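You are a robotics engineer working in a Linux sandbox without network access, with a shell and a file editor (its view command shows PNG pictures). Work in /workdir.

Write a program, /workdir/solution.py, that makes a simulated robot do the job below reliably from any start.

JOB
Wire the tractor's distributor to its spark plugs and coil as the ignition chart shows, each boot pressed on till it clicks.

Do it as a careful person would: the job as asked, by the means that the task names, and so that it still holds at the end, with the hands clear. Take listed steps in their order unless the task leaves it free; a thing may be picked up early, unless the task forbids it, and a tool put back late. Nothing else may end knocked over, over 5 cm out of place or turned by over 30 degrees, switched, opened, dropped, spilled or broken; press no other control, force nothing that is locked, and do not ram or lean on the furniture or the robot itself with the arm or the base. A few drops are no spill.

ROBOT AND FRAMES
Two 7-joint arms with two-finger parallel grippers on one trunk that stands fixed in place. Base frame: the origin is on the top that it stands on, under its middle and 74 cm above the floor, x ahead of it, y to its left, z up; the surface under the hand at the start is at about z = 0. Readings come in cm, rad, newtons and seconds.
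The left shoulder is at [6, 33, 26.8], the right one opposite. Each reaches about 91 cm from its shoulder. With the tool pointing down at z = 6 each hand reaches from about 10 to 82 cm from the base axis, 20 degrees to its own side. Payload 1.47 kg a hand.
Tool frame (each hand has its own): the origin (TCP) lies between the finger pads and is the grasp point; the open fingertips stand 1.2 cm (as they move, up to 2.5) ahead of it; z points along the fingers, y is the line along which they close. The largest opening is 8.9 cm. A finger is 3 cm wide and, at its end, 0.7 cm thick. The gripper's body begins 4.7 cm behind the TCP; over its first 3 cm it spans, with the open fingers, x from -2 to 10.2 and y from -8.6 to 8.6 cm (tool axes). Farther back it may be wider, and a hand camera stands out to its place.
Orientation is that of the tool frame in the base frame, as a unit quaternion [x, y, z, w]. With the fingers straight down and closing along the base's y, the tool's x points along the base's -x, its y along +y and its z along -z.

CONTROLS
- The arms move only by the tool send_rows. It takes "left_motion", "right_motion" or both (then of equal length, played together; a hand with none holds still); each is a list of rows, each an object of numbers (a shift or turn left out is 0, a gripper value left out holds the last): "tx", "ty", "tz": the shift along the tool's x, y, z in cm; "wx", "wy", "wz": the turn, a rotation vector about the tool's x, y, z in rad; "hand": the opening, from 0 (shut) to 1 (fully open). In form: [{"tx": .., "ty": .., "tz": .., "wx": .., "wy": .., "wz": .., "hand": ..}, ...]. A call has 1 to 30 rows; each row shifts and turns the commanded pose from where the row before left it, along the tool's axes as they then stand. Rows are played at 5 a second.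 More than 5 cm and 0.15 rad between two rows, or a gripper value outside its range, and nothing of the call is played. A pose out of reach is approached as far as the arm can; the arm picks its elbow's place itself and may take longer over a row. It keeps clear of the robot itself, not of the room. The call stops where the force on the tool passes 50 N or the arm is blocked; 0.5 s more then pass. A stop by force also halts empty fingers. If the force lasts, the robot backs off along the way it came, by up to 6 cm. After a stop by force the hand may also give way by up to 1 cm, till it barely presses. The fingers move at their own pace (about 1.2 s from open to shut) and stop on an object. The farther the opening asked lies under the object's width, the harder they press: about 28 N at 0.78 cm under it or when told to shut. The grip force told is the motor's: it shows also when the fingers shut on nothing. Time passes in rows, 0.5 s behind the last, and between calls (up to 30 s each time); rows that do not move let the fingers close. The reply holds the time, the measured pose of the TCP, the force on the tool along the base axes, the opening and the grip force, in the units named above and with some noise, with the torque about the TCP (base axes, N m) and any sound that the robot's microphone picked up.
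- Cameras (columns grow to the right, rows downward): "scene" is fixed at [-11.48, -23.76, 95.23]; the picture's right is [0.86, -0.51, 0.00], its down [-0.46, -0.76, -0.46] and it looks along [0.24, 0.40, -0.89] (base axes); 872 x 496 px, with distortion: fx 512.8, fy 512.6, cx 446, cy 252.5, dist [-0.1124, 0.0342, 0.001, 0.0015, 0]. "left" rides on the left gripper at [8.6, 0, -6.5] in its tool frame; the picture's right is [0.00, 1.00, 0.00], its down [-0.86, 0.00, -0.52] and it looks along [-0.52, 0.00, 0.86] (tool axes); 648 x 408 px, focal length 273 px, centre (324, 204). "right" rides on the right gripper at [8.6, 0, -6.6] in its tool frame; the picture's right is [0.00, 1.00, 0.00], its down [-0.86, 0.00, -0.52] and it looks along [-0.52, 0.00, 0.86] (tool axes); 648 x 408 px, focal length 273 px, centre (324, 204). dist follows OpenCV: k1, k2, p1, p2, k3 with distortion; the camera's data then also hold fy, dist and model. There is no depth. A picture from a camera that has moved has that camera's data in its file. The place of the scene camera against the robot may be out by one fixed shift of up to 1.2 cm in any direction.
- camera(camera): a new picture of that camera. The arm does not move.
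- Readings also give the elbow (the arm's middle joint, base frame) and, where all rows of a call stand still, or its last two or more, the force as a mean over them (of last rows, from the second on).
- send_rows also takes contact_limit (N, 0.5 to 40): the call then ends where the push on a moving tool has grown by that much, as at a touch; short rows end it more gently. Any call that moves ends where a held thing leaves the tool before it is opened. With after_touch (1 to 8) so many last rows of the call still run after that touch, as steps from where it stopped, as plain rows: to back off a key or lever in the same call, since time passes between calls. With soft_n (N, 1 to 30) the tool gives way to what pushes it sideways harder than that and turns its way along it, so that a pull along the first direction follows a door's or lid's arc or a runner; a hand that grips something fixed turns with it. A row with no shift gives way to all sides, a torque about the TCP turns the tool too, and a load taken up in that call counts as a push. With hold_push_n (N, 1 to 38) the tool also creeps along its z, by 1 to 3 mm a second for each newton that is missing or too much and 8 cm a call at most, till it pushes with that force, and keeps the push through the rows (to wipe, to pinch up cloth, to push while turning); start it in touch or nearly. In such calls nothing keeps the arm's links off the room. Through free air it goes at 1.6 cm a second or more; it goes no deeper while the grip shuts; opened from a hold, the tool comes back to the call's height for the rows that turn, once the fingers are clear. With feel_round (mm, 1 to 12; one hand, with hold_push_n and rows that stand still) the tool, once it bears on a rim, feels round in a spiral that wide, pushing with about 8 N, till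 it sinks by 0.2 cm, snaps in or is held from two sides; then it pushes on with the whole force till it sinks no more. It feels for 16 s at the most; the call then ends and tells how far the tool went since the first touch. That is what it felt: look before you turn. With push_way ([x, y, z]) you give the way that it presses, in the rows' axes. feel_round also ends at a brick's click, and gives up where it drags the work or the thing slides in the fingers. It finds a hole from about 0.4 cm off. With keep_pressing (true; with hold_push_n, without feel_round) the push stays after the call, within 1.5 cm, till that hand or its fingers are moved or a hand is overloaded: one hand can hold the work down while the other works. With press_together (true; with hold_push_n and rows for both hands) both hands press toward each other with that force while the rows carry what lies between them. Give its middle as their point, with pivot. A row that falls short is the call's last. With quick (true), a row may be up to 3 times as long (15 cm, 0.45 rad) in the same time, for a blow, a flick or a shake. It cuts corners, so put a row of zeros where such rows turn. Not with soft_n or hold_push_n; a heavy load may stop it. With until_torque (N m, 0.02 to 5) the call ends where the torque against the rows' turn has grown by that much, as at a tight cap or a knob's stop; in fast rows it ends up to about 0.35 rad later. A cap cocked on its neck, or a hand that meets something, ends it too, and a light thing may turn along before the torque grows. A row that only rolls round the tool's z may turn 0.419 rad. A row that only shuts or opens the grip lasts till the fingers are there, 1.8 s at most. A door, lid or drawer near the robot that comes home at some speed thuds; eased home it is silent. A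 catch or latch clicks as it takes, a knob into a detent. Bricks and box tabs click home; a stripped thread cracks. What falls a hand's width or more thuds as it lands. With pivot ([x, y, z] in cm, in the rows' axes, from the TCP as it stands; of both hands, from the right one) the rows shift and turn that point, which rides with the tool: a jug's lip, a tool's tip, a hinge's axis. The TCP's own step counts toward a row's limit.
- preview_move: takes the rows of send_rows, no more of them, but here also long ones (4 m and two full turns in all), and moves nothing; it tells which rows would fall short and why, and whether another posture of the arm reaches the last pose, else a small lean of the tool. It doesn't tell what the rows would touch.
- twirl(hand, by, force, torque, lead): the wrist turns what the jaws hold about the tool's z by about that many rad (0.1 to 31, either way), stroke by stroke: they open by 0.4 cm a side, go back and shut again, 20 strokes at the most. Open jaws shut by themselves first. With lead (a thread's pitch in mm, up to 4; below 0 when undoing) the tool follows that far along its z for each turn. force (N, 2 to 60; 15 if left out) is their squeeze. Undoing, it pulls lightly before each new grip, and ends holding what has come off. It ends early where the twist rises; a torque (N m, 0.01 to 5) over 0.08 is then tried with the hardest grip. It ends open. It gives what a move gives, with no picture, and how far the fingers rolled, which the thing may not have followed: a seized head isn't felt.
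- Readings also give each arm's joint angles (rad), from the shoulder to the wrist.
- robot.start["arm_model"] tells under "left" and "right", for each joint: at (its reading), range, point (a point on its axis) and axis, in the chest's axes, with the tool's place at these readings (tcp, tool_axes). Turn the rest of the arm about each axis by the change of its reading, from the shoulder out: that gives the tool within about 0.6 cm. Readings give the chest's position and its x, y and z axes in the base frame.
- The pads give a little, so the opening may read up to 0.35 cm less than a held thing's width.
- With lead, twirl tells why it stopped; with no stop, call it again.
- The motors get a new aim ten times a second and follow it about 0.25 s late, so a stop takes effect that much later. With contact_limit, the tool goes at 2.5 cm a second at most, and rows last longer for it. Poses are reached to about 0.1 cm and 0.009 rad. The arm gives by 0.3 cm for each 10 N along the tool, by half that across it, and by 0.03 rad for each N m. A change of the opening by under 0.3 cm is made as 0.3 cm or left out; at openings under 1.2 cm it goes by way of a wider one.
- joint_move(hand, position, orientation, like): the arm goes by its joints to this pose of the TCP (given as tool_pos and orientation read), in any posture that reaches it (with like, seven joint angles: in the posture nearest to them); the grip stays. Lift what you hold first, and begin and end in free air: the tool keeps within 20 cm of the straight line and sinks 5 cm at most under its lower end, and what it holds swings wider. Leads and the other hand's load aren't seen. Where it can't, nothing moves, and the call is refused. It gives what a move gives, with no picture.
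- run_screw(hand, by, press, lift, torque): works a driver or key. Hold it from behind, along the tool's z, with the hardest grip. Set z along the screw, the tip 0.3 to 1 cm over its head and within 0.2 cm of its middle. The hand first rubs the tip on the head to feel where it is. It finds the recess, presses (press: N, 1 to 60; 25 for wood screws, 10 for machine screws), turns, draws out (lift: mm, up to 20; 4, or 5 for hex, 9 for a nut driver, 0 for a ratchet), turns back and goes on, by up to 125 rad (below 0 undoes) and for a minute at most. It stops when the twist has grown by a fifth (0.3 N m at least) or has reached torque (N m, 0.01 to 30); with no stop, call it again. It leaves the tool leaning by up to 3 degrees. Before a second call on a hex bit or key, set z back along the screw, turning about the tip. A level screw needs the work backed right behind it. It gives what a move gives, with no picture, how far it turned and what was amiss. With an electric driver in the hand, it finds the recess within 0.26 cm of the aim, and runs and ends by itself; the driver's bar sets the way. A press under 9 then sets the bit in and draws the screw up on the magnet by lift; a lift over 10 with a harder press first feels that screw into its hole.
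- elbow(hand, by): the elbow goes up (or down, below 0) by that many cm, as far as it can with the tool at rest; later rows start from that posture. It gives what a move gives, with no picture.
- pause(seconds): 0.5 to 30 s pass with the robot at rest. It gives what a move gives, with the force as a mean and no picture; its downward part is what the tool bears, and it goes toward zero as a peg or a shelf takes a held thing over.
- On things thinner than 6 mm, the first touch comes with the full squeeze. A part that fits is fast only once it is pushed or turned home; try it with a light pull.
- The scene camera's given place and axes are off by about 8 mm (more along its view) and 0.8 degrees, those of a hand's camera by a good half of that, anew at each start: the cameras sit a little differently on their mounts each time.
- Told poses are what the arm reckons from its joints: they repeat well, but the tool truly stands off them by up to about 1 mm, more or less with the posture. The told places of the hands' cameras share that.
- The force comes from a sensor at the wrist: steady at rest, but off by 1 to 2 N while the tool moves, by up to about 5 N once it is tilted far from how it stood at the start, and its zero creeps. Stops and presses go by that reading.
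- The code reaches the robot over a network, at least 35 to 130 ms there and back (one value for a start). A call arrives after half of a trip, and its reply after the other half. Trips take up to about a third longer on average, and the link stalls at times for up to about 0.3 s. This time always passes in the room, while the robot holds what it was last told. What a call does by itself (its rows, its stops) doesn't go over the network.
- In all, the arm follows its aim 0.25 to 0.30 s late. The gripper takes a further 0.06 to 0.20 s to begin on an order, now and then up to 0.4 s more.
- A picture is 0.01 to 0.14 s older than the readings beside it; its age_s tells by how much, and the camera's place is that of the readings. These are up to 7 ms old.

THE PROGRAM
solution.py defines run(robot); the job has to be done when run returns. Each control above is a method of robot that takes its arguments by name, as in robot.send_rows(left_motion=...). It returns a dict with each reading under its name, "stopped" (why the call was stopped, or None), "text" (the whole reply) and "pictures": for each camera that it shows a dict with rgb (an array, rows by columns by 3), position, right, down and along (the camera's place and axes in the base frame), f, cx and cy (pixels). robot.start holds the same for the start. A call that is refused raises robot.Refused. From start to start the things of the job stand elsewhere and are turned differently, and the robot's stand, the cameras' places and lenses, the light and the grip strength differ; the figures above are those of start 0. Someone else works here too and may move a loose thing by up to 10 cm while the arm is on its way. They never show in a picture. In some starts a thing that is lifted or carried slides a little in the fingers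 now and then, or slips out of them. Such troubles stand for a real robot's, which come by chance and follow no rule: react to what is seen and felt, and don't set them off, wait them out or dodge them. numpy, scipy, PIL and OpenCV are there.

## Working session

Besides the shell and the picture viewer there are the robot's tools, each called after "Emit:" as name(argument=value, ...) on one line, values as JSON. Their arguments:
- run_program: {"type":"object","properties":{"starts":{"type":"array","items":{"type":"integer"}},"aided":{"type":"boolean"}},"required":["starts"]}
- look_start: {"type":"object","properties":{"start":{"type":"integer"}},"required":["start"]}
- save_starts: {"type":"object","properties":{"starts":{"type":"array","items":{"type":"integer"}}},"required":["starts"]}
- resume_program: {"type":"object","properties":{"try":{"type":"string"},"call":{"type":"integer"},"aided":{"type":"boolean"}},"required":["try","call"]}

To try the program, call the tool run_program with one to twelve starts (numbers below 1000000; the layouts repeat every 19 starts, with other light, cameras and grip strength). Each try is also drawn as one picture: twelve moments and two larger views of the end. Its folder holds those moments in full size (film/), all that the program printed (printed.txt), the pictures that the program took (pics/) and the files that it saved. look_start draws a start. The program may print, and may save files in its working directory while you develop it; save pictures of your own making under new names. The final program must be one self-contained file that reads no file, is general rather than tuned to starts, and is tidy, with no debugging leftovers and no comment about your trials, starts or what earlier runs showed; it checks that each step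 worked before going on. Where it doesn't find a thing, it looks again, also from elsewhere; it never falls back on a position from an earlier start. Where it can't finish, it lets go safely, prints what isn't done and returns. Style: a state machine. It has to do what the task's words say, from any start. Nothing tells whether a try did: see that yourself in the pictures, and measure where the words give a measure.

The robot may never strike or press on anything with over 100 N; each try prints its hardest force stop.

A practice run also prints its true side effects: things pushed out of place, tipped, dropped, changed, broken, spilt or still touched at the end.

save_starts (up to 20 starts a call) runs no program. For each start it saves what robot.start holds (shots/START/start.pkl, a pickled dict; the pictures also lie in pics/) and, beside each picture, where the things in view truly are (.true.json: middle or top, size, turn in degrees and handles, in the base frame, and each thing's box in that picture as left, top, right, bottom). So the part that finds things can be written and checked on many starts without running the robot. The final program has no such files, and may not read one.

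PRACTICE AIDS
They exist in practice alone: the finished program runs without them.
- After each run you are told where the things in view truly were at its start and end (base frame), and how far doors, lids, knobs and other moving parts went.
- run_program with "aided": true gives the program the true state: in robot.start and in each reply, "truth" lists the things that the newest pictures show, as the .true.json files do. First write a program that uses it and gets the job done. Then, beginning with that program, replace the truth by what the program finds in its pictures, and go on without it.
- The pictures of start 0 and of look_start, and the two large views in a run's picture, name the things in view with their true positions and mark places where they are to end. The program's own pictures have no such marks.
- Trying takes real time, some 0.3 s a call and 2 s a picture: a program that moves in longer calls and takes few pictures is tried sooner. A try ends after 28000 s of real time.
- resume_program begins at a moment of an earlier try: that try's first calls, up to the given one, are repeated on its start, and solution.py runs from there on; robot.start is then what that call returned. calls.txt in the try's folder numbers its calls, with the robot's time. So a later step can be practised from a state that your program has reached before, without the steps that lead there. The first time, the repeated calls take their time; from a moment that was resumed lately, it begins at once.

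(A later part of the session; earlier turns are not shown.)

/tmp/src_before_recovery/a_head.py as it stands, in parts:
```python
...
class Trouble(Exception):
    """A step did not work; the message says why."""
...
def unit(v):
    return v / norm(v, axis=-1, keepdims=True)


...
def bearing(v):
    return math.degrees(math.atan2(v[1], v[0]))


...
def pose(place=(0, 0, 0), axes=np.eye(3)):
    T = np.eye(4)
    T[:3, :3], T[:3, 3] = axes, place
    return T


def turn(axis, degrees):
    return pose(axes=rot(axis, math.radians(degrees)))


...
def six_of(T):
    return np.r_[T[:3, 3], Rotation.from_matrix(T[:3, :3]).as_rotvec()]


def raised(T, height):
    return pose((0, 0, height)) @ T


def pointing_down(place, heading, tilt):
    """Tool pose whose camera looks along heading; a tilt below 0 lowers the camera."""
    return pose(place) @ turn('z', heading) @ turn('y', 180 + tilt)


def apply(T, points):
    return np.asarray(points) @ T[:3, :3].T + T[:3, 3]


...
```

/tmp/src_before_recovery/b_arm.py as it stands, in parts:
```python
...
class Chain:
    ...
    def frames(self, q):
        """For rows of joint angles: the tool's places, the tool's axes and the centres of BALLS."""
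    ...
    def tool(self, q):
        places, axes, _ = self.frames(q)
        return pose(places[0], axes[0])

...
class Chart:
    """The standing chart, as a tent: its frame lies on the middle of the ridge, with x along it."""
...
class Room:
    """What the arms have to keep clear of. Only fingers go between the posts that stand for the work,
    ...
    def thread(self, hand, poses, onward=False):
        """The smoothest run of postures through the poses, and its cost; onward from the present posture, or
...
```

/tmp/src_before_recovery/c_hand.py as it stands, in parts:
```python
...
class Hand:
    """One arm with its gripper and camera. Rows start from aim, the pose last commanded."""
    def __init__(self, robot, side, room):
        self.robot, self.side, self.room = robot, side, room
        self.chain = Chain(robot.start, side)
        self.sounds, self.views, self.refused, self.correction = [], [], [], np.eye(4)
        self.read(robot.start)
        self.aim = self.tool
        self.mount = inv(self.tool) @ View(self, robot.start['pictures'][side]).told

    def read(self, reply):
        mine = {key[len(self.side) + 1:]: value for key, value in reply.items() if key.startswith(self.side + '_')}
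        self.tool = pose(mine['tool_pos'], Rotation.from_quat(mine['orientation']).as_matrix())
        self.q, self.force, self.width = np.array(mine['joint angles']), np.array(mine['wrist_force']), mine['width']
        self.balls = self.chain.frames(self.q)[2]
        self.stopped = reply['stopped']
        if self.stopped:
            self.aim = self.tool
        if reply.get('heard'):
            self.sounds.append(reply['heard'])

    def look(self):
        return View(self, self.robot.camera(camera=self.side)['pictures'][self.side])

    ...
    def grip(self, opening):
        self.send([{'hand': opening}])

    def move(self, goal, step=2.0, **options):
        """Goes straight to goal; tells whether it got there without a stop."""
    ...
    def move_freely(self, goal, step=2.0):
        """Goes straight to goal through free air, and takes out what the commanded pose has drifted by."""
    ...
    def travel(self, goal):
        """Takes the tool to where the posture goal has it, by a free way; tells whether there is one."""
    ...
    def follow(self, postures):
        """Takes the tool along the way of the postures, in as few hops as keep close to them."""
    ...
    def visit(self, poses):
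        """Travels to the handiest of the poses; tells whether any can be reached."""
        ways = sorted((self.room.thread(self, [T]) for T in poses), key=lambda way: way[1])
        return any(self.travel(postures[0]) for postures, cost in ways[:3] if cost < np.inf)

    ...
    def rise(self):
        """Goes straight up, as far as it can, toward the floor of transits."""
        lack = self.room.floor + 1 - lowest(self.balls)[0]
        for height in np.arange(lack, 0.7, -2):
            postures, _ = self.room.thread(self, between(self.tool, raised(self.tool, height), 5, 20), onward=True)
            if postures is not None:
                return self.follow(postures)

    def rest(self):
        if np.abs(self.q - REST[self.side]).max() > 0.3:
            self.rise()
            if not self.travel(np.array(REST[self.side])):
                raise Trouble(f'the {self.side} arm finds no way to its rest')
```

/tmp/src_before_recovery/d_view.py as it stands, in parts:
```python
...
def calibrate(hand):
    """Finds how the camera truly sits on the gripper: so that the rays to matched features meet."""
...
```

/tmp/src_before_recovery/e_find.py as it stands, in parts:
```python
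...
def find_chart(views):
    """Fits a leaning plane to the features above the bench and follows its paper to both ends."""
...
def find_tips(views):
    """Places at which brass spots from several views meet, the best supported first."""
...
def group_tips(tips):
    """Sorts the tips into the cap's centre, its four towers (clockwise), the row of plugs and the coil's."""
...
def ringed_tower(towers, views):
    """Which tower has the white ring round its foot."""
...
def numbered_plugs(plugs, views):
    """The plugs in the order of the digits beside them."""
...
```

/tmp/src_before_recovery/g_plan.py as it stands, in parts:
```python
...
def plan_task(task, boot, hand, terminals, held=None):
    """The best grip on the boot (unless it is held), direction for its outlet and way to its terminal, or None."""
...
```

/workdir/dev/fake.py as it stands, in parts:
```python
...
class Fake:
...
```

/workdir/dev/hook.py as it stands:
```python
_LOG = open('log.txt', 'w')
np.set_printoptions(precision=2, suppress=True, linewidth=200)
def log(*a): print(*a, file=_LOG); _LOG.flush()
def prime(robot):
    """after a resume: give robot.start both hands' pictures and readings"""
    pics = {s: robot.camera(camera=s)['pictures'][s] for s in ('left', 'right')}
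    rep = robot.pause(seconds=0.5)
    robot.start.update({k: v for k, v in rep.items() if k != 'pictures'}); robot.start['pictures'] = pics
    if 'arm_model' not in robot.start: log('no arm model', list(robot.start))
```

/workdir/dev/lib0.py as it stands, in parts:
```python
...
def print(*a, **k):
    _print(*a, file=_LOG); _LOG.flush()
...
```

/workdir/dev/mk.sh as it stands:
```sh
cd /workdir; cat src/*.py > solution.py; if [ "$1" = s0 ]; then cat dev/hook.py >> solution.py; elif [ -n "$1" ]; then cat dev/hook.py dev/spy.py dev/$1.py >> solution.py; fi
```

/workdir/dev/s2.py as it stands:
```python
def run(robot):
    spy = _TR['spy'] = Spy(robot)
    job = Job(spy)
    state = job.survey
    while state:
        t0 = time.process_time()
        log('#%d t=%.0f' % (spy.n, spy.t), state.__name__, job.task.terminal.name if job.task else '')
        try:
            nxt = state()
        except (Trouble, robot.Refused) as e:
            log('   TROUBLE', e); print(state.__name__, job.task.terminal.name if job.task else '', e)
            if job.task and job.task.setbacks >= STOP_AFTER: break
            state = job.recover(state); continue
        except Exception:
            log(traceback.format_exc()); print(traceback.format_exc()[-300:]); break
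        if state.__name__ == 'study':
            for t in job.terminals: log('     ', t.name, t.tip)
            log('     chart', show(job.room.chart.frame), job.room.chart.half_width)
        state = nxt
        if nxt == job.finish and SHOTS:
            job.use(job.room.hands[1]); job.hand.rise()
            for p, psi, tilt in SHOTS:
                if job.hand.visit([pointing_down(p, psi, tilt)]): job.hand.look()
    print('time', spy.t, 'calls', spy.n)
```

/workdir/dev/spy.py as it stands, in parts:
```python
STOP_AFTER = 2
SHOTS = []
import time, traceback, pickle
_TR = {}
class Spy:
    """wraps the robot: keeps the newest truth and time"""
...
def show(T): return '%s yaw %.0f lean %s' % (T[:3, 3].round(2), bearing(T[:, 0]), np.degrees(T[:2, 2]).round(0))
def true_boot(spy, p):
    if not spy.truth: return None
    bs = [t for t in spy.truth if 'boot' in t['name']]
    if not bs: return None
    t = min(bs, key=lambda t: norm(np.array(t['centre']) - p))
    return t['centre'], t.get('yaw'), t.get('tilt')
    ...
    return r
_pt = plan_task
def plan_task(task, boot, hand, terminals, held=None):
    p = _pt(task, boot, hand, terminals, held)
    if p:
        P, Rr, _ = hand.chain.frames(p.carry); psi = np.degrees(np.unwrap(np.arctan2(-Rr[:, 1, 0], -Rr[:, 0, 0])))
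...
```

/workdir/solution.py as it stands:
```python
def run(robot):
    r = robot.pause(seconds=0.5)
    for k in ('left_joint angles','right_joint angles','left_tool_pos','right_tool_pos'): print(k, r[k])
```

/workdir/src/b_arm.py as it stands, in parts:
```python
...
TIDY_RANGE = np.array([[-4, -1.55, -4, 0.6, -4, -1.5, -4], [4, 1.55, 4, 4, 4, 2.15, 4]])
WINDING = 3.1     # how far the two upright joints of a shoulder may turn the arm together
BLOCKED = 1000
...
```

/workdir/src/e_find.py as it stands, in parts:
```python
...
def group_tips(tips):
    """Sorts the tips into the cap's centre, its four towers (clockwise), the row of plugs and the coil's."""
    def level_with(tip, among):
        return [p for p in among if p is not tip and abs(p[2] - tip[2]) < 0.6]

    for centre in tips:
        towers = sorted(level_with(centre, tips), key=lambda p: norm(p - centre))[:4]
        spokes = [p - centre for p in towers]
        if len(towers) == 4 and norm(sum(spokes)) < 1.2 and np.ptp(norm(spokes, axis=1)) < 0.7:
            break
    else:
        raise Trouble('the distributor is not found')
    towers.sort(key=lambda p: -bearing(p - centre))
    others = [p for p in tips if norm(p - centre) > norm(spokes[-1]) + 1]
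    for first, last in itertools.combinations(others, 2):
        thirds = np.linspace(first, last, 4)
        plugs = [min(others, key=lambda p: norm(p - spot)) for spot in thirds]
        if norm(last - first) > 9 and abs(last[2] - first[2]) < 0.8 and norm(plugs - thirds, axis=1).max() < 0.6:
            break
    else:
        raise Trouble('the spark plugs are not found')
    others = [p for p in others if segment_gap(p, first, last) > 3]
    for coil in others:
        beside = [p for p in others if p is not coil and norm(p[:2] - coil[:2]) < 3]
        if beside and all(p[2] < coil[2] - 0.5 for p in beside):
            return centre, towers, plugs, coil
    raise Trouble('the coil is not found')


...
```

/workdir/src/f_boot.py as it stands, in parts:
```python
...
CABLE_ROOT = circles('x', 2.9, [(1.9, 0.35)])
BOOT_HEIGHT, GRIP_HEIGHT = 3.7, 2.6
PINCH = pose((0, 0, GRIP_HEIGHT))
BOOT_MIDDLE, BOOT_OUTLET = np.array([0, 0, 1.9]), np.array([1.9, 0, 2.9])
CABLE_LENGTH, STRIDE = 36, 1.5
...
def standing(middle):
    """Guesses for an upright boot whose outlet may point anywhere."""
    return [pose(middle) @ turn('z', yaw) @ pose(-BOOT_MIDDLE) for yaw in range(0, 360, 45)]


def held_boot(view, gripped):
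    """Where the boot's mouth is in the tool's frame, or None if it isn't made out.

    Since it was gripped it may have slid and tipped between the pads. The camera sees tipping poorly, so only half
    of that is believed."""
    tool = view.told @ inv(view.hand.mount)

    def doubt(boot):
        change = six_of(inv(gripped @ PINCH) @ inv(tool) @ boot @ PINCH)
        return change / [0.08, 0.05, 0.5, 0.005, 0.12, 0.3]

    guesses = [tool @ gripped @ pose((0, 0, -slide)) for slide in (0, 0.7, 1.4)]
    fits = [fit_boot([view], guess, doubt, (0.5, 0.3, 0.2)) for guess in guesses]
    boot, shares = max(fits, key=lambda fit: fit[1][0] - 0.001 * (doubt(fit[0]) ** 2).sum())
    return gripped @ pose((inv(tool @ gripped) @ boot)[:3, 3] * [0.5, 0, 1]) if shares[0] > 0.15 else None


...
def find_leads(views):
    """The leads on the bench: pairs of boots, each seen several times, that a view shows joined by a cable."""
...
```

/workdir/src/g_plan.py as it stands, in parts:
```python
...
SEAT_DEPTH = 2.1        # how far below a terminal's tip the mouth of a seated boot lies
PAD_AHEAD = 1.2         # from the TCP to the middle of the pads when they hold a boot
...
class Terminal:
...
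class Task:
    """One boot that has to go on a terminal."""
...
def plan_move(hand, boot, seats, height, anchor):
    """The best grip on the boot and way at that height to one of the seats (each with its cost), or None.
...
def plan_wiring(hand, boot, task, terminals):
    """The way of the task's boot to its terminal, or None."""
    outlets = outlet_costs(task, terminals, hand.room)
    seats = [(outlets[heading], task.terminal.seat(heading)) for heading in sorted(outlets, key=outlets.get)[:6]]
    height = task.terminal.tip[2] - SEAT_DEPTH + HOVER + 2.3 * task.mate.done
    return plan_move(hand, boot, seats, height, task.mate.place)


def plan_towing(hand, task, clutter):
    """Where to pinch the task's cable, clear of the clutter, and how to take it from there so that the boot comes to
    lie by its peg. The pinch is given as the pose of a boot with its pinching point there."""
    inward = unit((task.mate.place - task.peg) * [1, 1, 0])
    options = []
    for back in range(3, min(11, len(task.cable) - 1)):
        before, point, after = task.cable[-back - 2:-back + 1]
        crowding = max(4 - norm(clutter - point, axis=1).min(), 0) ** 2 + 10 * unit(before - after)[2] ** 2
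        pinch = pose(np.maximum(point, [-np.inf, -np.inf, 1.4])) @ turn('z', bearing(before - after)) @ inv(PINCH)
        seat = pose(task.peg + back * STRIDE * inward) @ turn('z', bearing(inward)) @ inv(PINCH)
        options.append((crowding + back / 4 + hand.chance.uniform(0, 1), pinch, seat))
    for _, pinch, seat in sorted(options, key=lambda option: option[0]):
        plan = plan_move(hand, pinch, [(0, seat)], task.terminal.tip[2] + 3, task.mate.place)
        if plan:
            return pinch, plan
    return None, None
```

```bash
cd /workdir && sed -i 's| + back / 4 + hand.chance.uniform(0, 1), pinch| + back / 4, pinch|' src/g_plan.py && python3 - <<'E'
p='src/f_boot.py'; s=open(p).read()
s=s.replace("BOOT_HEIGHT, GRIP_HEIGHT = 3.7, 2.6","GRIP_HEIGHT = 2.6")
s=s.replace('''def held_boot(view''','''def lying(cable):
    """Guesses for the boot at the end of a traced cable, rolled any way round it."""
    out = unit(cable[-3] - cable[-1])
    along = pose(cable[-1]) @ turn('z', bearing(out)) @ turn('y', -math.degrees(math.asin(out[2])))
    return [along @ pose((ahead, 0, 0)) @ turn('x', roll) @ pose(-BOOT_OUTLET)
            for ahead in (-0.5, 0.7, 1.9) for roll in range(0, 360, 45)]


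def held_boot(view''')
open(p,'w').write(s)
p='src/c_hand.py'; s=open(p).read()
s=s.replace("self.sounds, self.views, self.refused, self.correction = [], [], [], np.eye(4)","self.heard, self.views, self.refused, self.correction = '', [], [], np.eye(4)")
s=s.replace("""        if reply.get('heard'):
            self.sounds.append(reply['heard'])
""","""        self.heard += str(reply.get('heard') or '')
""")
open(p,'w').write(s)
E
cat > src/h_job.py <<'E'
# ---------------------------------------------------------------- the job

# Where a hand looks from in the survey: x, y from the middle of the bench toward its own side, heading, tilt.
STATIONS = ((22, 38, 270, 10), (22, 31, 240, 0), (26, 18, 180, 5), (22, 10, 90, 10), (24, -4, 90, 15),
            (26, -6, 170, 0), (22, -16, 110, -10))
BENCH_MIDDLE, SURVEY_HEIGHT = 20, 37
OPEN, AJAR, SHUT = 0.42, 0.3, 0.0
RIM = 1.75      # a boot that stays higher than this over its seat has not gone over the terminal
DABS = ((0, 0), (0.35, 0), (-0.35, 0), (0, 0.3), (0, -0.3), (0.7, 0), (-0.7, 0))
LOOKS, SETBACKS = 4, 9


class Job:
    """The state machine: each state is a method that returns the next one, or raises Trouble."""

    def __init__(self, robot):
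        self.room = Room()
        self.room.hands = [Hand(robot, side, self.room) for side in ('left', 'right')]
        self.leads, self.tips, self.terminals, self.tasks = [], [], [], []
        self.wide_views, self.close_views, self.pinched = [], [], []
        self.task = self.hand = self.plan = self.boot = self.held = None
        self.rounds, self.inspections, self.zero = 0, 0, np.zeros(3)

    @property
    def views(self):
        return [view for hand in self.room.hands for view in hand.views]

    def use(self, hand):
        """Makes this the working hand, with the other out of its way."""
        for other in self.room.hands:
            if other is not hand:
                other.rest()
        self.hand = hand

    def look_round(self, target, distance, count, views=()):
        self.use(min(self.room.hands, key=lambda hand: norm(hand.chain.shoulder - target)))
        self.hand.rise()
        return self.hand.look_round(target, distance, count, views)

    # ------------------------------------------------------------ getting to know the bench

    def survey(self):
        """Looks over the bench from high up, for the chart and the leads."""
        for hand in self.room.hands:
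            hand.rise()
        for hand, sign in zip(self.room.hands[::-1], (-1, 1)):
            self.use(hand)
            for x, y, heading, tilt in STATIONS:
                place = (x + 3 * self.rounds, BENCH_MIDDLE + sign * (y + 4 * self.rounds), SURVEY_HEIGHT)
                if hand.visit([pointing_down(place, sign * heading, tilt)]):
                    hand.views.append(hand.look())
        for hand in self.room.hands:
            calibrate(hand)
        self.room.chart = find_chart(self.views)
        self.leads, self.tips = find_leads(self.views), find_tips(self.views)
        if sorted(lead.colour for lead in self.leads) != ['blue'] + 4 * ['orange']:
            raise Trouble('the five leads are not found')
        if len(self.tips) < 5:
            raise Trouble('the terminals are not found')
        self.room.floor = np.median(self.tips, 0)[2] + 6.5
        return self.study

    def study(self):
        """Looks closely at the terminals and gives each boot its own."""
        for hand in self.room.hands:
            self.use(hand)
            hand.views += hand.look_round(np.mean(self.tips, 0), 14 + 2 * self.rounds, 4)
            calibrate(hand)
        centre, towers, plugs, coil = group_tips(find_tips(self.views))
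        first = ringed_tower(towers, [view for view in self.views if norm(view.place - centre) < 32])
        plugs = numbered_plugs(plugs, self.views)
        pairs = [(Terminal(f'plug {n}', plugs[n - 1]), Terminal(f'tower {n}', towers[(first + FIRING_ORDER.index(n)) % 4]))
                 for n in (4, 3, 2, 1)]
        pairs.append((Terminal('the coil', coil), Terminal('the centre tower', centre)))
        self.terminals = [terminal for pair in pairs for terminal in pair]
        self.room.posts = [(tip, 7, tip[2] - 0.5) for tip in plugs] + [(centre, 5, centre[2] + 1.8), (coil, 2.5, coil[2] + 1.8)]
        orange = [lead for lead in self.leads if lead.colour == 'orange']
        blue = [lead for lead in self.leads if lead.colour == 'blue']
        order = linear_sum_assignment([[norm(lead.ends[1] - plug.tip) ** 2 for lead in orange] for plug, _ in pairs[:4]])[1]
        for lead, pair in zip([orange[i] for i in order] + blue, pairs):
            first, second = (Task(lead.colour, terminal, end, end) for end, terminal in zip(lead.ends, pair))
            first.mate, second.mate = second, first
            self.tasks += [first, second]
        return self.choose

    # ------------------------------------------------------------ one boot

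    def choose(self):
        """Takes the boots in their order, but puts off a lead that keeps giving trouble."""
        def setbacks(task):
            return max(task.setbacks, task.mate.setbacks)

        left = [task for task in self.tasks if not task.done and setbacks(task) < SETBACKS]
        self.task, self.close_views = min(left, key=lambda task: setbacks(task) // 4, default=None), []
        if not self.task:
            return self.inspect
        return self.search if self.task.setbacks else self.locate

    def locate(self):
        task = self.task
        guesses = standing(task.place) + ([] if task.cable is None else lying(task.cable))
        for _ in range(2):
            self.close_views += self.look_round(task.place, 16, 2, self.close_views)
            self.boot = find_boot(self.close_views, guesses, task.colour)
            if self.boot is not None:
                middle = apply(self.boot, BOOT_MIDDLE)
                if all(norm(middle - other.place) > 1.5 for other in self.tasks if other is not task):
                    task.place = middle
                    return self.prepare
        raise Trouble('the boot is not made out')

    def prepare(self):
        for hand in sorted(self.room.hands, key=lambda hand: hand is not self.hand):
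            self.use(hand)
            self.plan = plan_wiring(hand, self.boot, self.task, self.terminals)
            if self.plan:
                return self.grasp
        raise Trouble('there is no way to the terminal')

    def approach(self):
        if not self.hand.travel(self.plan.approach[0]):
            raise Trouble('there is no way to the lead')
        self.hand.grip(OPEN)
        self.hand.follow(self.plan.approach[1:])

    def grasp(self):
        hand, plan = self.hand, self.plan
        self.approach()
        self.boot = find_boot(self.close_views + [hand.look()], [self.boot], self.task.colour)
        if self.boot is None:
            raise Trouble('the boot is no longer where it was')
        hand.move_freely(self.boot @ raised(plan.lean @ plan.grip, 3.5))
        if not hand.move(self.boot @ plan.lean @ plan.grip, 0.7, contact_limit=10):
            raise Trouble('the fingers met something beside the boot')
        hand.grip(SHUT)
        if not 1.45 < hand.width < 2.15:
            raise Trouble('the fingers did not close on the boot')
        self.held = inv(plan.grip)
        return self.carry

    def check_hold(self):
        """Looks at the held boot, and takes note of where it has moved to between the pads."""
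        if self.hand.stopped or self.hand.width < 1.2:
            raise Trouble('the boot has slipped out')
        seen = held_boot(self.hand.look(), inv(self.plan.grip))
        self.held = self.held if seen is None else seen

    def carry(self):
        self.hand.move(raised(self.hand.aim, 3), 1)
        self.check_hold()
        self.hand.follow(self.plan.carry)
        self.check_hold()
        return self.engage

    def push(self, goal, deepest, limit):
        """Pushes down in short steps, giving way sideways, till the boot clicks, the tool is that far over goal
        or the force has reached limit; tells whether the boot has clicked."""
        hand = self.hand
        while 'snap' not in hand.heard:
            load, height = hand.force - self.zero, hand.tool[2, 3] - goal[2, 3]
            if load[2] > limit or height < deepest or hand.aim[2, 3] < goal[2, 3] - 3:
                return False
            if not hand.move(pose(np.r_[0.018 * load[:2], -0.25]) @ hand.aim):
                break
        return 'snap' in hand.heard

    def engage(self):
        """Brings the boot's mouth over the terminal, dabbing round it where the rim catches."""
        hand = self.hand
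        hand.heard = ''
        for dab in DABS:
            goal = self.plan.seat @ pose((*dab, 0)) @ inv(self.held)
            hand.move_freely(raised(goal, SEAT_DEPTH + 0.7))
            self.zero = hand.force
            hand.move(raised(goal, 1), 0.2, contact_limit=5)
            self.push(goal, RIM - 0.2, 12)
            if hand.width < 1.2:
                raise Trouble('the boot has slipped out')
            if hand.tool[2, 3] - goal[2, 3] < RIM:
                return self.press
            hand.move(raised(hand.aim, 1))
        raise Trouble('the boot does not go over the terminal')

    def press(self):
        """Pushes the boot home. Halfway, the pads are brought right over the terminal, which rights a tipped boot."""
        hand, seat = self.hand, self.plan.seat
        goal = seat @ inv(self.held)
        if not self.push(goal, 0.3, 12):
            for _ in range(2):
                off = (seat @ self.plan.grip - hand.tool)[:3, 3] @ seat[:3, 0]
                if abs(off) > 0.15:
                    hand.move(pose(off * seat[:3, 0]) @ hand.aim, 0.2)
        if not self.push(goal, -0.6, 41):
            raise Trouble('the boot does not click')
        return self.release

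    def release(self):
        hand, task = self.hand, self.task
        task.place, hand.heard = apply(self.plan.seat, BOOT_MIDDLE), ''
        hand.move(raised(hand.aim, 0.025 * max(hand.force[2] - self.zero[2], 0)))
        hand.grip(AJAR)
        if not hand.move(raised(hand.aim, 4), 1.5) or 'pop' in hand.heard:
            raise Trouble('the boot has come off again')
        task.terminal.boot, task.setbacks, task.cable = self.plan.seat, 0, None
        return self.choose

    # ------------------------------------------------------------ setbacks

    def recover(self, state):
        """The state to go on with after a setback in this one."""
        if state in (self.survey, self.study):
            self.rounds += 1
            return state if self.rounds < LOOKS else self.finish
        if state in (self.inspect, self.finish):
            return self.finish if state == self.inspect else None
        self.task.setbacks += 1
        self.task.awkward = self.task.cable is not None and state in (self.locate, self.prepare, self.grasp)
        if state in (self.carry, self.engage, self.press):
            return self.put_back
        if state in (self.put_back, self.tow):
            return self.let_go
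        return self.choose if state == self.withdraw else self.withdraw

    def put_back(self):
        """Takes a boot that is still held back the way it came, to be gripped anew."""
        hand = self.hand
        hand.grip(SHUT)
        if hand.width < 0.3:
            return self.withdraw
        hand.move(raised(hand.tool, 3), 1)
        way = [hand.chain.tool(q) for q in self.plan.carry]
        here = np.argmin([norm(six_of(inv(T) @ hand.tool) * [1, 1, 1, 10, 10, 10]) for T in way])
        postures, _ = self.room.thread(hand, way[here::-1], onward=True)
        if postures is None:
            raise Trouble('there is no way back with the boot')
        hand.follow(postures)
        return self.let_go

    def let_go(self):
        """Lowers what is held till it rests on something."""
        hand = self.hand
        hand.move(raised(hand.aim, GRIP_HEIGHT + PAD_AHEAD + 0.5 - hand.aim[2, 3]), 0.3, contact_limit=6)
        return self.withdraw

    def withdraw(self):
        self.hand.grip(OPEN)
        self.hand.move(raised(self.hand.aim, 4), 1.5)
        self.hand.rest()
        return self.choose

    def search(self):
        """Follows the cable from the lead's other end to a boot that may no longer be where it was."""
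        task = self.task
        self.wide_views = self.look_round((task.place + task.mate.place) / 2, 24 + task.setbacks, 4)
        for _ in range(3):
            cable = trace_cable(self.wide_views + self.close_views, task.mate.place, task.colour)
            if self.close_views and len(cable) * STRIDE > 0.85 * CABLE_LENGTH:
                task.cable, task.place = cable, cable[-1] + unit(cable[-1] - cable[-3]) * BOOT_OUTLET[0]
                return self.pinch if task.awkward else self.locate
            self.wide_views += self.close_views
            self.close_views = self.look_round(cable[-1], 16, 2, self.close_views)
        raise Trouble('the cable is not made out')

    def pinch(self):
        """Takes hold of the cable of a boot that cannot be taken where it lies."""
        hand, task = self.hand, self.task
        clutter = [other.place for other in self.tasks] + [terminal.tip for terminal in self.terminals] + self.pinched
        for other in self.tasks[::2]:
            if other not in (task, task.mate):
                clutter += list(trace_cable(self.wide_views + self.close_views, other.place, other.colour))
        pinch, self.plan = plan_towing(hand, task, np.array(clutter))
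        if not self.plan:
            raise Trouble('there is no way to tow the lead')
        self.pinched.append(apply(pinch, PINCH[:3, 3]))
        self.approach()
        if not hand.move(pinch @ self.plan.lean @ self.plan.grip, 0.3, contact_limit=6):
            hand.move(raised(hand.aim, 0.3))
        hand.grip(SHUT)
        if not 0.3 < hand.width < 0.95:
            raise Trouble('the fingers did not close on the cable')
        return self.tow

    def tow(self):
        self.task.place, self.task.awkward = self.task.peg, False
        self.hand.move(raised(self.hand.aim, 3), 1)
        self.hand.follow(self.plan.carry)
        return self.let_go

    # ------------------------------------------------------------ the end

    def inspect(self):
        """Looks for brass on terminals that should be covered; their boots have come off again."""
        self.inspections += 1
        tips = find_tips(self.look_round(np.mean(self.tips, 0), 18, 4))
        bare = [task for task in self.tasks if task.done and any(norm(tip - task.terminal.tip) < 0.7 for tip in tips)]
        for task in bare:
            task.terminal.boot, task.setbacks = None, 1
        return self.choose if bare and self.inspections < LOOKS else self.finish

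    def finish(self):
        for hand in self.room.hands:
            hand.rest()

    def report(self):
        missing = [task.terminal.name for task in self.tasks if not task.done]
        if not self.tasks:
            return 'Not done: nothing is wired, as the bench was not made out.'
        return f'Not done: there is no boot on {", ".join(missing)}.' if missing else 'All ten boots have clicked home.'


def run(robot):
    job = Job(robot)
    state = job.survey
    while state:
        try:
            state = state()
        except (Trouble, robot.Refused, ValueError, IndexError) as trouble:
            print(f'{state.__name__}: {trouble}')
            state = job.recover(state)
    print(job.report())
E
python3 - <<'E'
p='/workdir/dev/spy.py'; s=open(p).read()
s=s.replace("_pt = plan_task\ndef plan_task(task, boot, hand, terminals, held=None):\n    p = _pt(task, boot, hand, terminals, held)\n","_pt = plan_move\ndef plan_move(hand, *a):\n    p = _pt(hand, *a)\n    if not p: log('     no plan', hand.side)\n")
s=s[:s.index('def run(robot):')]+'''_tc = trace_cable
def trace_cable(views, start, colour):
    r = _tc(views, start, colour); log('     trace', len(views), 'n', len(r), 'from', start, 'to', r[-1], 'true', true_boot(_TR['spy'], r[-1]))
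    job = _TR['job']
    if job.task and start is job.task.mate.place:
        _TR.setdefault('traces', []).append(dict(name=job.task.terminal.name, start=start, colour=colour, cable=r, truth=true_boot(_TR['spy'], r[-1]), views=[pack(v) for v in views]))
    return r
_fb1 = find_boot
def find_boot(views, guesses, colour):
    if len(guesses) > 8: _TR.setdefault('finds', []).append(dict(cable=_TR['job'].task.cable, colour=colour, truth=true_boot(_TR['spy'], guesses[0][:3, 3]), views=[pack(v) for v in views]))
    return _fb1(views, guesses, colour)
def pack(v):
    if not hasattr(v, '_p'): v._p = dict(rgb=cv2.imencode('.png', np.uint8(v.rgb))[1], f=v.f, centre=v.centre, told=v.told, side=v.hand.side, correction=v.hand.correction)
    return v._p
def before(job, state): return state
def run(robot):
    spy = _TR['spy'] = Spy(robot)
    job = _TR['job'] = Job(spy)
    _TR['rng'] = np.random.default_rng(int(robot.start['pictures']['left']['rgb'].sum()) % 99991)
    state = job.survey
    while state:
        log('#%d t=%.0f' % (spy.n, spy.t), state.__name__, job.task.terminal.name if job.task else '')
        try:
            nxt = before(job, state)()
        except (Trouble, robot.Refused) as e:
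            log('   TROUBLE', e); print(state.__name__, job.task.terminal.name if job.task else '', e)
            state = job.recover(state); continue
        except Exception:
            log(traceback.format_exc()); print(traceback.format_exc()[-300:]); break
        if state.__name__ == 'study':
            for t in job.terminals: log('     ', t.name, t.tip)
            log('     chart', show(job.room.chart.frame), job.room.chart.half_width)
        state = nxt
    if 'traces' in _TR: pickle.dump(dict(traces=_TR['traces'], finds=_TR.get('finds', [])), open('search.pkl', 'wb'))
    log(job.report()); print(job.report(), 'time', spy.t, 'calls', spy.n)
'''
s=s.replace("STOP_AFTER = 2\nSHOTS = []\n","")
open(p,'w').write(s)
open('/workdir/dev/s2.py','w').write('')
open('/workdir/dev/s5.py','w').write('''def before(job, state):
    """lets go of some boots on their way, once each"""
    rng, t, h = _TR['rng'], job.task, job.hand
    if state == job.carry and not hasattr(t, 'tested'):
        t.tested = True
        if rng.uniform() < (0.55 if t.mate.done else 0.25):
            frac = rng.uniform(0, 1) ** 1.5; k = round(frac * (len(job.plan.carry) - 1))
            h.move(raised(h.aim, 3), 1); h.follow(job.plan.carry[:k + 1]); at = apply(h.tool @ job.held, BOOT_MIDDLE)
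            h.grip(0.3); h.robot.pause(seconds=1)
            log('DROP', t.terminal.name, 'frac %.2f' % (k / (len(job.plan.carry) - 1)), 'at', at)
            raise Trouble('dropped')
    return state
''')
E
cat > /tmp/t9.py <<'E'
exec(open('/workdir/dev/fake.py').read())
import sys
def chart(x,y,yaw): return Chart(pose((x,y,13.3))@turn('z',yaw)@pose((0,5.7,14.2)),21.5,math.radians(60))
TI=dict(T1=(4.38,22.62,9.8),T3=(9.62,22.62,9.8),T4=(9.62,17.38,9.8),T2=(4.38,17.38,9.8),TC=(7,20,9.8),CO=(9,3,11.3),P1=(20.2,33.5,10.05),P2=(20.2,24.5,10.05),P3=(20.2,15.5,10.05),P4=(20.2,6.5,10.05))
for ch in [(39.9,16.2,-93),(50.9,32.2,-88),(49.2,10,-97)][:int(sys.argv[1])]:
    f=Fake(2); job=Job(f); room=job.room; room.chart=chart(*ch); room.floor=16.3
    T={k:Terminal(k,np.array(v)) for k,v in TI.items()}
    room.posts=[(T[k].tip,7,9.5) for k in('P1','P2','P3','P4')]+[(T['TC'].tip,5,11.6),(T['CO'].tip,2.5,13.1)]
    for y,a,b,yaw in [(-10,'P4','T4',175),(47,'P3','T3',-98),(53,'P2','T2',-115),(59,'P1','T1',-130),(-16,'CO','TC',143)]:
        A,B=Task('o',T[a],*[np.array([1.5,y,2.7])]*2),Task('o',T[b],*[np.array([33.4,y,2.7])]*2); A.mate,B.mate=B,A
        for t,boot in((A,pose((1.5,y,0.8))),(B,pose((33.5,y,0.9))@turn('z',yaw)@turn('y',-12))):
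            job.use(room.hands[y<0]); h=job.hand; h.rise(); t0=time.time(); n0=f.n; s0=f.t
            h.look=lambda: type('V',(),dict(place=(h.tool@h.mount)[:3,3]))
            h.look_round(t.place,16,2); t1=time.time()
            p=plan_wiring(h,boot,t,list(T.values()))
            if p is None: print(t.terminal.name,'NONE'); t.terminal.boot=t.terminal.seat(0); continue
            t2=time.time(); h.travel(p.approach[0]); n1=f.n; s1=f.t; h.follow(p.approach[1:]); h.follow(p.carry)
            P,Rr,_=h.chain.frames(p.carry); psi=np.degrees(np.unwrap(np.arctan2(-Rr[:,1,0],-Rr[:,0,0])))
            print(t.terminal.name,'toward' if p.grip[0,0]>0 else 'away  ','tilt %3.0f'%np.degrees(np.arccos(-p.grip[2,2])),'outlet %4.0f'%bearing(p.seat[:,0]),'psi %4.0f..%4.0f'%(psi[0],psi[-1]),'mid',P[len(P)//2].round(0),'wind %.1f'%np.abs(p.carry[:,0]+p.carry[:,2]).max(),'| look %.1fs plan %.1fs'%(t1-t0,t2-t1),'hops',n1-n0,f.n-n1,'%.0fs'%(s1-s0))
            t.terminal.boot=p.seat; t.place=apply(p.seat,BOOT_MIDDLE)
E
sh dev/mk.sh s0 && python3 /tmp/t9.py 2
```

```text
P4 away   tilt   0 outlet  -51 psi   -0.. -51 mid [19. -7. 17.] wind 1.8 | look 0.3s plan 0.9s hops 5 7 8s
T4 toward tilt  25 outlet  -60 psi   -5.. 120 mid [16.  2. 19.] wind 1.4 | look 0.5s plan 3.1s hops 7 7 12s
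P3 away   tilt   0 outlet   67 psi   -0..  67 mid [29. 39. 17.] wind 2.0 | look 0.4s plan 1.2s hops 4 6 12s
T3 away   tilt  15 outlet   60 psi  -98..  60 mid [25. 25. 19.] wind 1.6 | look 0.4s plan 2.6s hops 7 6 20s
P2 away   tilt   0 outlet   65 psi    0..  65 mid [25. 41. 17.] wind 1.4 | look 0.4s plan 0.8s hops 5 6 16s
T2 toward tilt  15 outlet  -30 psi   65.. 150 mid [19. 28. 19.] wind 1.4 | look 0.5s plan 3.6s hops 5 7 17s
P1 away   tilt   0 outlet   63 psi   -0..  63 mid [21. 47. 17.] wind 1.4 | look 0.4s plan 1.3s hops 7 5 15s
T1 away   tilt  25 outlet   60 psi -130..-300 mid [23. 30. 19.] wind 1.9 | look 0.5s plan 9.6s hops 5 9 10s
CO toward tilt   0 outlet  -38 psi -180..-218 mid [11. -3. 18.] wind 2.0 | look 0.4s plan 0.8s hops 9 6 21s
TC toward tilt  25 outlet  -90 psi  -37..  90 mid [17.  6. 19.] wind 1.7 | look 0.4s plan 0.8s hops 3 8 7s
P4 away   tilt   0 outlet  -51 psi   -0.. -51 mid [19. -7. 17.] wind 1.8 | look 0.3s plan 0.9s hops 5 7 8s
T4 toward tilt  15 outlet  -75 psi   -5.. 105 mid [20.  5. 19.] wind 1.6 | look 0.5s plan 1.7s hops 4 8 10s
P3 away   tilt   0 outlet   67 psi   -0..  67 mid [29. 39. 17.] wind 2.0 | look 0.3s plan 1.2s hops 4 6 12s
T3 away   tilt  15 outlet   60 psi  -98..  60 mid [25. 25. 19.] wind 1.6 | look 0.4s plan 2.5s hops 8 6 21s
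P2 away   tilt   0 outlet   65 psi    0..  65 mid [25. 41. 17.] wind 1.4 | look 0.4s plan 0.7s hops 5 6 16s
T2 away   tilt   0 outlet  -30 psi -115.. -30 mid [26. 22. 19.] wind 1.9 | look 0.5s plan 3.0s hops 4 8 17s
P1 away   tilt   0 outlet   63 psi   -0..  63 mid [21. 47. 17.] wind 1.4 | look 0.4s plan 1.3s hops 6 5 16s
T1 away   tilt  25 outlet   30 psi -130..-330 mid [24. 31. 19.] wind 2.2 | look 0.5s plan 2.1s hops 6 7 11s
CO toward tilt   0 outlet  -38 psi -180..-218 mid [11. -3. 18.] wind 2.0 | look 0.4s plan 0.8s hops 10 6 20s
TC toward tilt  25 outlet  -90 psi  -37..  90 mid [17.  6. 19.] wind 1.7 | look 0.4s plan 1.0s hops 3 8 7sTraceback (most recent call last):
  File "<stdin>", line 3, in <module>
ValueError: substring not found
```

```bash
cd /workdir && python3 - <<'E'
p='/workdir/dev/spy.py'; s=open(p).read()
s=s.replace("_pt = plan_task\ndef plan_task(task, boot, hand, terminals, held=None):\n    p = _pt(task, boot, hand, terminals, held)\n","_pt = plan_move\ndef plan_move(hand, *a):\n    p = _pt(hand, *a)\n    if not p: log('     no plan', hand.side)\n")
s+='''_tc = trace_cable
def trace_cable(views, start, colour):
    r = _tc(views, start, colour); log('     trace', len(views), 'n', len(r), 'from', start, 'to', r[-1], 'true', true_boot(_TR['spy'], r[-1]))
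    job = _TR['job']
    if job.task and start is job.task.mate.place:
        _TR.setdefault('traces', []).append(dict(name=job.task.terminal.name, start=start, colour=colour, cable=r, truth=true_boot(_TR['spy'], r[-1]), views=[pack(v) for v in views]))
    return r
_fb1 = find_boot
def find_boot(views, guesses, colour):
    if len(guesses) > 8: _TR.setdefault('finds', []).append(dict(cable=_TR['job'].task.cable, colour=colour, truth=true_boot(_TR['spy'], guesses[0][:3, 3]), views=[pack(v) for v in views]))
    return _fb1(views, guesses, colour)
def pack(v):
    if not hasattr(v, '_p'): v._p = dict(rgb=cv2.imencode('.png', np.uint8(v.rgb))[1], f=v.f, centre=v.centre, told=v.told, side=v.hand.side, correction=v.hand.correction)
    return v._p
def before(job, state): return state
def run(robot):
    spy = _TR['spy'] = Spy(robot)
    job = _TR['job'] = Job(spy)
    _TR['rng'] = np.random.default_rng(int(robot.start['pictures']['left']['rgb'].sum()) % 99991)
    state = job.survey
    while state:
        log('#%d t=%.0f' % (spy.n, spy.t), state.__name__, job.task.terminal.name if job.task else '')
        try:
            nxt = before(job, state)()
        except (Trouble, robot.Refused) as e:
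            log('   TROUBLE', e)
            if str(e) != 'dropped': print(state.__name__, job.task.terminal.name if job.task else '', str(e)[:40])
            state = job.recover(state); continue
        except Exception:
            log(traceback.format_exc()); print(traceback.format_exc()[-300:]); break
        if state.__name__ == 'study':
            for t in job.terminals: log('     ', t.name, t.tip)
            log('     chart', show(job.room.chart.frame), job.room.chart.half_width)
        state = nxt
    if 'traces' in _TR: pickle.dump(dict(traces=_TR['traces'], finds=_TR.get('finds', [])), open('search.pkl', 'wb'))
    log(job.report()); print(job.report(), 'time', spy.t, 'calls', spy.n)
'''
s=s.replace("STOP_AFTER = 2\nSHOTS = []\n","")
open(p,'w').write(s)
open('/workdir/dev/s2.py','w').write('')
open('/workdir/dev/s5.py','w').write('''def before(job, state):
    """lets go of some boots on their way, once each"""
    rng, t, h = _TR['rng'], job.task, job.hand
    if state == job.carry and not hasattr(t, 'tested'):
        t.tested = True
        if rng.uniform() < (0.55 if t.mate.done else 0.25):
            frac = rng.uniform(0, 1) ** 1.5; k = round(frac * (len(job.plan.carry) - 1))
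            h.move(raised(h.aim, 3), 1); h.follow(job.plan.carry[:k + 1]); at = apply(h.tool @ job.held, BOOT_MIDDLE)
            h.grip(0.3); h.robot.pause(seconds=1)
            log('DROP', t.terminal.name, 'frac %.2f' % (k / (len(job.plan.carry) - 1)), 'at', at)
            raise Trouble('dropped')
    return state
''')
E
sed -i 's/^WINDING = 3.1/WINDING = 9.1/' solution.py; python3 /tmp/t9.py 1 | grep T1; cat /tmp/src_before_recovery/*.py dev/hook.py > /tmp/old_solution.py
```

```text
T1 away   tilt  25 outlet   60 psi -130..-300 mid [23. 30. 19.] wind 1.9 | look 0.4s plan 9.4s hops 5 9 10s
```

```bash
cd /workdir && sh dev/mk.sh s5 && python3 -m pyflakes solution.py 2>&1 | head; cat > dev/rec.py <<'E'
"""recovery table"""
import sys,re,glob
for d in sorted(sum([glob.glob(a) for a in sys.argv[1:]],[])):
    print(d); line=None; ok=[]
    for l in open(d+'/log.txt'):
        m=re.match(r'#(\d+) t=\d+ (\w+) (.*)',l)
        if m:
            st,nm,n=m[2],m[3],m[1]
            if line and st in('search','pinch','tow','put_back','inspect'): line+=' '+st.upper()[:4]+'#'+n
            if line and st=='release': print(line+' OK'); line=None
        if l.startswith('DROP'):
            if line: print(line)
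            line=' '+re.sub(r'\s+',' ',l[5:].strip())
        if 'TROUBLE' in l and 'dropped' not in l:
            line=(line or ' '+nm)+' !'+st+':'+l[11:].strip()[:34]
        if line:
            m=re.search(r'trace \d+ n (\d+) .* to (\[.*?\]) true \((\[.*?\]), (\S+), (\d+)',l)
            if m and st=='search': last=m; 
            if m and st=='search': line+=' n'+m[1]
            m=re.search(r'find_boot (\d+) (None|.*true.*)',l)
            if m and st=='locate': line+=' [true %s y%s t%s]'%(last[3][1:-1].replace(' ',''),last[4],last[5])*('true' not in line[-60:]) +(' f-' if m[2]=='None' else ' f+')
            m=re.search(r'plan (\w)\w+ (\w)\w+ tilt (\d+) lean (\S+)',l)
            if m: line+=' %s:%s%s'%(m[1].upper(),m[2],m[3])
    if line: print(line)
E
```

```text
python3.13: No module named pyflakes
```

Emit:
run_program(starts=[75,76,77,78], aided=true)

```text
start 75: the program ran to its end; ended at 1910 s after 1308 calls; force stops 0; side effects: none; picture: runs/035_start75/film.png
truly, at the start (base frame, cm): orange ignition lead middle [17.5, 59.0, 1.5]; orange lead boot middle [2.0, 59.0, 2.7], turned 0.0 degrees; orange lead boot middle [33.0, 59.0, 2.7], turned 180.0 degrees; orange ignition lead middle [17.5, 53.0, 1.5]; orange lead boot middle [2.0, 53.0, 2.7], turned 0.0 degrees; orange lead boot middle [33.0, 53.0, 2.7], turned 180.0 degrees; orange ignition lead middle [17.5, 47.0, 1.5]; orange lead boot middle [2.0, 47.0, 2.7], turned 0.0 degrees; orange lead boot middle [33.0, 47.0, 2.7], turned 180.0 degrees; orange ignition lead middle [17.5, -10.0, 1.5]; orange lead boot middle [2.0, -10.0, 2.7], turned 0.0 degrees; blue ignition lead middle [17.5, -16.0, 1.5]; blue lead boot middle [2.0, -16.0, 2.7], turned 0.0 degrees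; ignition chart middle [51.3, 18.9, 13.3], turned -81.0 degrees
truly, at the end (base frame, cm): orange ignition lead middle [19.0, 28.5, 11.8]; orange lead boot middle [20.4, 33.9, 9.9], turned 63.0 degrees; orange lead boot middle [4.8, 22.9, 9.7], turned 30.0 degrees; orange ignition lead middle [24.7, 39.6, 7.8]; orange lead boot middle [20.4, 25.0, 9.9], turned 65.0 degrees; orange lead boot middle [30.1, 50.2, 1.3], turned 177.0 degrees; orange ignition lead middle [19.1, 26.1, 9.8]; orange lead boot middle [20.4, 16.0, 9.9], turned 67.0 degrees; orange lead boot middle [9.8, 23.0, 9.7], turned 62.0 degrees; orange ignition lead middle [17.8, -12.6, 1.5]; orange lead boot middle [2.3, -14.1, 2.7], turned 4.0 degrees; orange lead boot middle [33.1, -10.2, 2.7], turned -168.0 degrees; blue ignition lead middle [17.2, -15.2, 1.5]; blue lead boot middle [1.9, -16.0, 2.7], turned 5.0 degrees; blue lead boot middle [33.0, -15.9, 2.7], turned 174.0 degrees
prepare plug 4 there is no way to the terminal
locate plug 4 the boot is not made out
pinch plug 4 the fingers did not close on the cable
locate tower 2 the boot is not made out
prepare tower 2 there is no way to the terminal
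prepare tower 2 there is no way to the terminal
grasp the coil the fingers met something beside the boo
grasp the coil the fingers met something beside the boo
pinch the coil the fingers did not close on the cable
grasp the coil the fingers met something beside the boo
locate plug 4 the boot is not made out
locate plug 4 the boot is not made out
pinch plug 4 the fingers did not close on the cable
locate plug 4 the boot is not made out
prepare tower 2 there is no way to the terminal
prepare tower 2 there is no way to the terminal
prepare tower 2 there is no way to the terminal
prepare tower 2 there is no way to the terminal
pinch the coil the fingers did not close on the cable
grasp the coil the fingers met something beside the boo
pinch the coil the fingers did not close on the cable
locate the coil the boot is not made out
pinch plug 4 the fingers did not close on the cable
prepare tower 2 there is no way to the terminal
pinch the coil the fingers did not close on the cable
Not done: there is no boot on plug 4, tower 4, tower 2, the coil, the centre tower. time 1910.0 calls 1308

start 76: the program ran to its end; ended at 1528 s after 1067 calls; force stops 0; side effects: none; picture: runs/035_start76/film.png
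truly, at the start (base frame, cm): orange ignition lead middle [17.5, 59.0, 1.5]; orange lead boot middle [2.0, 59.0, 2.7], turned 0.0 degrees; orange lead boot middle [33.0, 59.0, 2.7], turned 180.0 degrees; orange ignition lead middle [17.5, 53.0, 1.5]; orange lead boot middle [2.0, 53.0, 2.7], turned 0.0 degrees; orange lead boot middle [33.0, 53.0, 2.7], turned 180.0 degrees; orange ignition lead middle [17.5, 47.0, 1.5]; orange lead boot middle [2.0, 47.0, 2.7], turned 0.0 degrees; orange lead boot middle [33.0, 47.0, 2.7], turned 180.0 degrees; orange ignition lead middle [17.5, -10.0, 1.5]; orange lead boot middle [33.0, -10.0, 2.7], turned -180.0 degrees; blue ignition lead middle [17.5, -16.0, 1.5]; blue lead boot middle [33.0, -16.0, 2.7], turned -180.0 degrees; ignition chart middle [51.2, 26.6, 13.3], turned -80.0 degrees
truly, at the end (base frame, cm): orange ignition lead middle [19.0, 29.2, 10.6]; orange lead boot middle [20.4, 33.9, 9.9], turned 63.0 degrees; orange lead boot middle [4.7, 23.0, 9.7], turned 47.0 degrees; orange ignition lead middle [16.2, 23.1, 9.9]; orange lead boot middle [20.4, 24.9, 9.9], turned 66.0 degrees; orange lead boot middle [4.8, 17.2, 9.7], turned -28.0 degrees; orange ignition lead middle [28.4, 32.6, 4.6]; orange lead boot middle [21.8, 19.9, 8.0], turned 60.0 degrees; orange lead boot middle [33.2, 46.8, 2.9], turned -109.0 degrees; orange ignition lead middle [21.7, 8.8, 10.7]; orange lead boot middle [20.5, 6.1, 9.9], turned -52.0 degrees; orange lead boot middle [9.7, 16.9, 9.7], turned -76.0 degrees; blue ignition lead middle [15.0, 8.5, 11.7]; blue lead boot middle [9.4, 2.7, 11.1], turned -39.0 degrees; blue lead boot middle [7.0, 19.6, 9.7], turned -90.0 degrees
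locate plug 3 the boot is not made out
pinch plug 3 the fingers did not close on the cable
locate plug 3 the boot is not made out
locate tower 2 the boot is not made out
prepare plug 1 there is no way to the terminal
pinch plug 1 the fingers did not close on the cable
prepare plug 1 there is no way to the terminal
pinch plug 3 the fingers did not close on the cable
locate plug 3 the boot is not made out
pinch plug 3 the fingers did not close on the cable
locate plug 3 the boot is not made out
pinch plug 1 the fingers did not close on the cable
prepare plug 1 there is no way to the terminal
grasp plug 1 the fingers met something beside the boo
pinch plug 3 the fingers did not close on the cable
Not done: there is no boot on plug 3, tower 3. time 1528.5 calls 1066

start 77: the program ran to its end; ended at 948 s after 684 calls; force stops 0; side effects: none; picture: runs/035_start77/film.png
truly, at the start (base frame, cm): orange ignition lead middle [17.5, 59.0, 1.5]; orange lead boot middle [2.0, 59.0, 2.7], turned 0.0 degrees; orange lead boot middle [33.0, 59.0, 2.7], turned 180.0 degrees; orange ignition lead middle [17.5, 53.0, 1.5]; orange lead boot middle [2.0, 53.0, 2.7], turned 0.0 degrees; orange lead boot middle [33.0, 53.0, 2.7], turned 180.0 degrees; orange ignition lead middle [17.5, 47.0, 1.5]; orange lead boot middle [2.0, 47.0, 2.7], turned 0.0 degrees; orange lead boot middle [33.0, 47.0, 2.7], turned 180.0 degrees; orange ignition lead middle [17.5, -10.0, 1.5]; orange lead boot middle [2.0, -10.0, 2.7], turned 0.0 degrees; orange lead boot middle [33.0, -10.0, 2.7], turned -180.0 degrees; blue ignition lead middle [17.5, -16.0, 1.5]; blue lead boot middle [2.0, -16.0, 2.7], turned 0.0 degrees; blue lead boot middle [33.0, -16.0, 2.7],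 turned -180.0 degrees; ignition chart middle [44.5, 20.2, 13.3], turned -96.0 degrees
truly, at the end (base frame, cm): orange ignition lead middle [19.0, 28.3, 11.6]; orange lead boot middle [20.4, 33.9, 9.9], turned 62.0 degrees; orange lead boot middle [4.8, 22.9, 9.7], turned 29.0 degrees; orange ignition lead middle [16.3, 24.0, 11.1]; orange lead boot middle [20.4, 25.0, 9.9], turned 65.0 degrees; orange lead boot middle [4.8, 17.2, 9.7], turned -24.0 degrees; orange ignition lead middle [19.2, 26.1, 9.8]; orange lead boot middle [20.4, 16.0, 9.9], turned 67.0 degrees; orange lead boot middle [9.8, 23.1, 9.7], turned 61.0 degrees; orange ignition lead middle [19.7, 6.2, 8.6]; orange lead boot middle [20.5, 6.1, 9.9], turned -52.0 degrees; orange lead boot middle [10.0, 17.0, 9.7], turned -46.0 degrees; blue ignition lead middle [15.0, 8.5, 12.0]; blue lead boot middle [9.4, 2.7, 11.1], turned -37.0 degrees; blue lead boot middle [7.0, 19.6, 9.7], turned -87.0 degrees
grasp the centre tower the fingers met something beside the boo
grasp the centre tower the fingers met something beside the boo
All ten boots have clicked home. time 948.3 calls 684

start 78: the program ran to its end; ended at 1217 s after 909 calls; force stops 0; side effects: none; picture: runs/035_start78/film.png
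truly, at the start (base frame, cm): orange ignition lead middle [17.5, 59.0, 1.5]; orange lead boot middle [2.0, 59.0, 2.7], turned 0.0 degrees; orange lead boot middle [33.0, 59.0, 2.7], turned 180.0 degrees; orange ignition lead middle [17.5, 53.0, 1.5]; orange lead boot middle [2.0, 53.0, 2.7], turned 0.0 degrees; orange lead boot middle [33.0, 53.0, 2.7], turned 180.0 degrees; orange ignition lead middle [17.5, 47.0, 1.5]; orange lead boot middle [2.0, 47.0, 2.7], turned 0.0 degrees; orange lead boot middle [33.0, 47.0, 2.7], turned 180.0 degrees; orange ignition lead middle [17.5, -10.0, 1.5]; orange lead boot middle [2.0, -10.0, 2.7], turned 0.0 degrees; orange lead boot middle [33.0, -10.0, 2.7], turned -180.0 degrees; blue ignition lead middle [17.5, -16.0, 1.5]; blue lead boot middle [2.0, -16.0, 2.7], turned 0.0 degrees; blue lead boot middle [33.0, -16.0, 2.7], turned -180.0 degrees; ignition chart middle [52.4, 18.1, 13.3], turned -86.0 degrees
truly, at the end (base frame, cm): orange ignition lead middle [18.9, 28.2, 11.6]; orange lead boot middle [20.4, 33.9, 9.9], turned 63.0 degrees; orange lead boot middle [4.8, 22.8, 9.7], turned 29.0 degrees; orange ignition lead middle [27.3, 37.7, 6.5]; orange lead boot middle [20.4, 25.0, 9.9], turned 63.0 degrees; orange lead boot middle [28.8, 49.9, 1.3], turned -16.0 degrees; orange ignition lead middle [19.1, 26.1, 9.8]; orange lead boot middle [20.4, 16.0, 9.9], turned 68.0 degrees; orange lead boot middle [9.9, 23.1, 9.7], turned 61.0 degrees; orange ignition lead middle [21.6, 8.7, 10.8]; orange lead boot middle [20.5, 6.1, 10.0], turned -51.0 degrees; orange lead boot middle [9.7, 16.9, 9.7], turned -78.0 degrees; blue ignition lead middle [15.4, 8.7, 12.0]; blue lead boot middle [9.4, 2.7, 11.1], turned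 -37.0 degrees; blue lead boot middle [7.1, 19.5, 9.8], turned -76.0 degrees
prepare tower 2 there is no way to the terminal
prepare tower 2 there is no way to the terminal
prepare tower 2 there is no way to the terminal
prepare tower 2 there is no way to the terminal
prepare tower 2 there is no way to the terminal
prepare tower 2 there is no way to the terminal
prepare tower 2 there is no way to the terminal
prepare tower 2 there is no way to the terminal
Not done: there is no boot on tower 2. time 1216.5 calls 909
```

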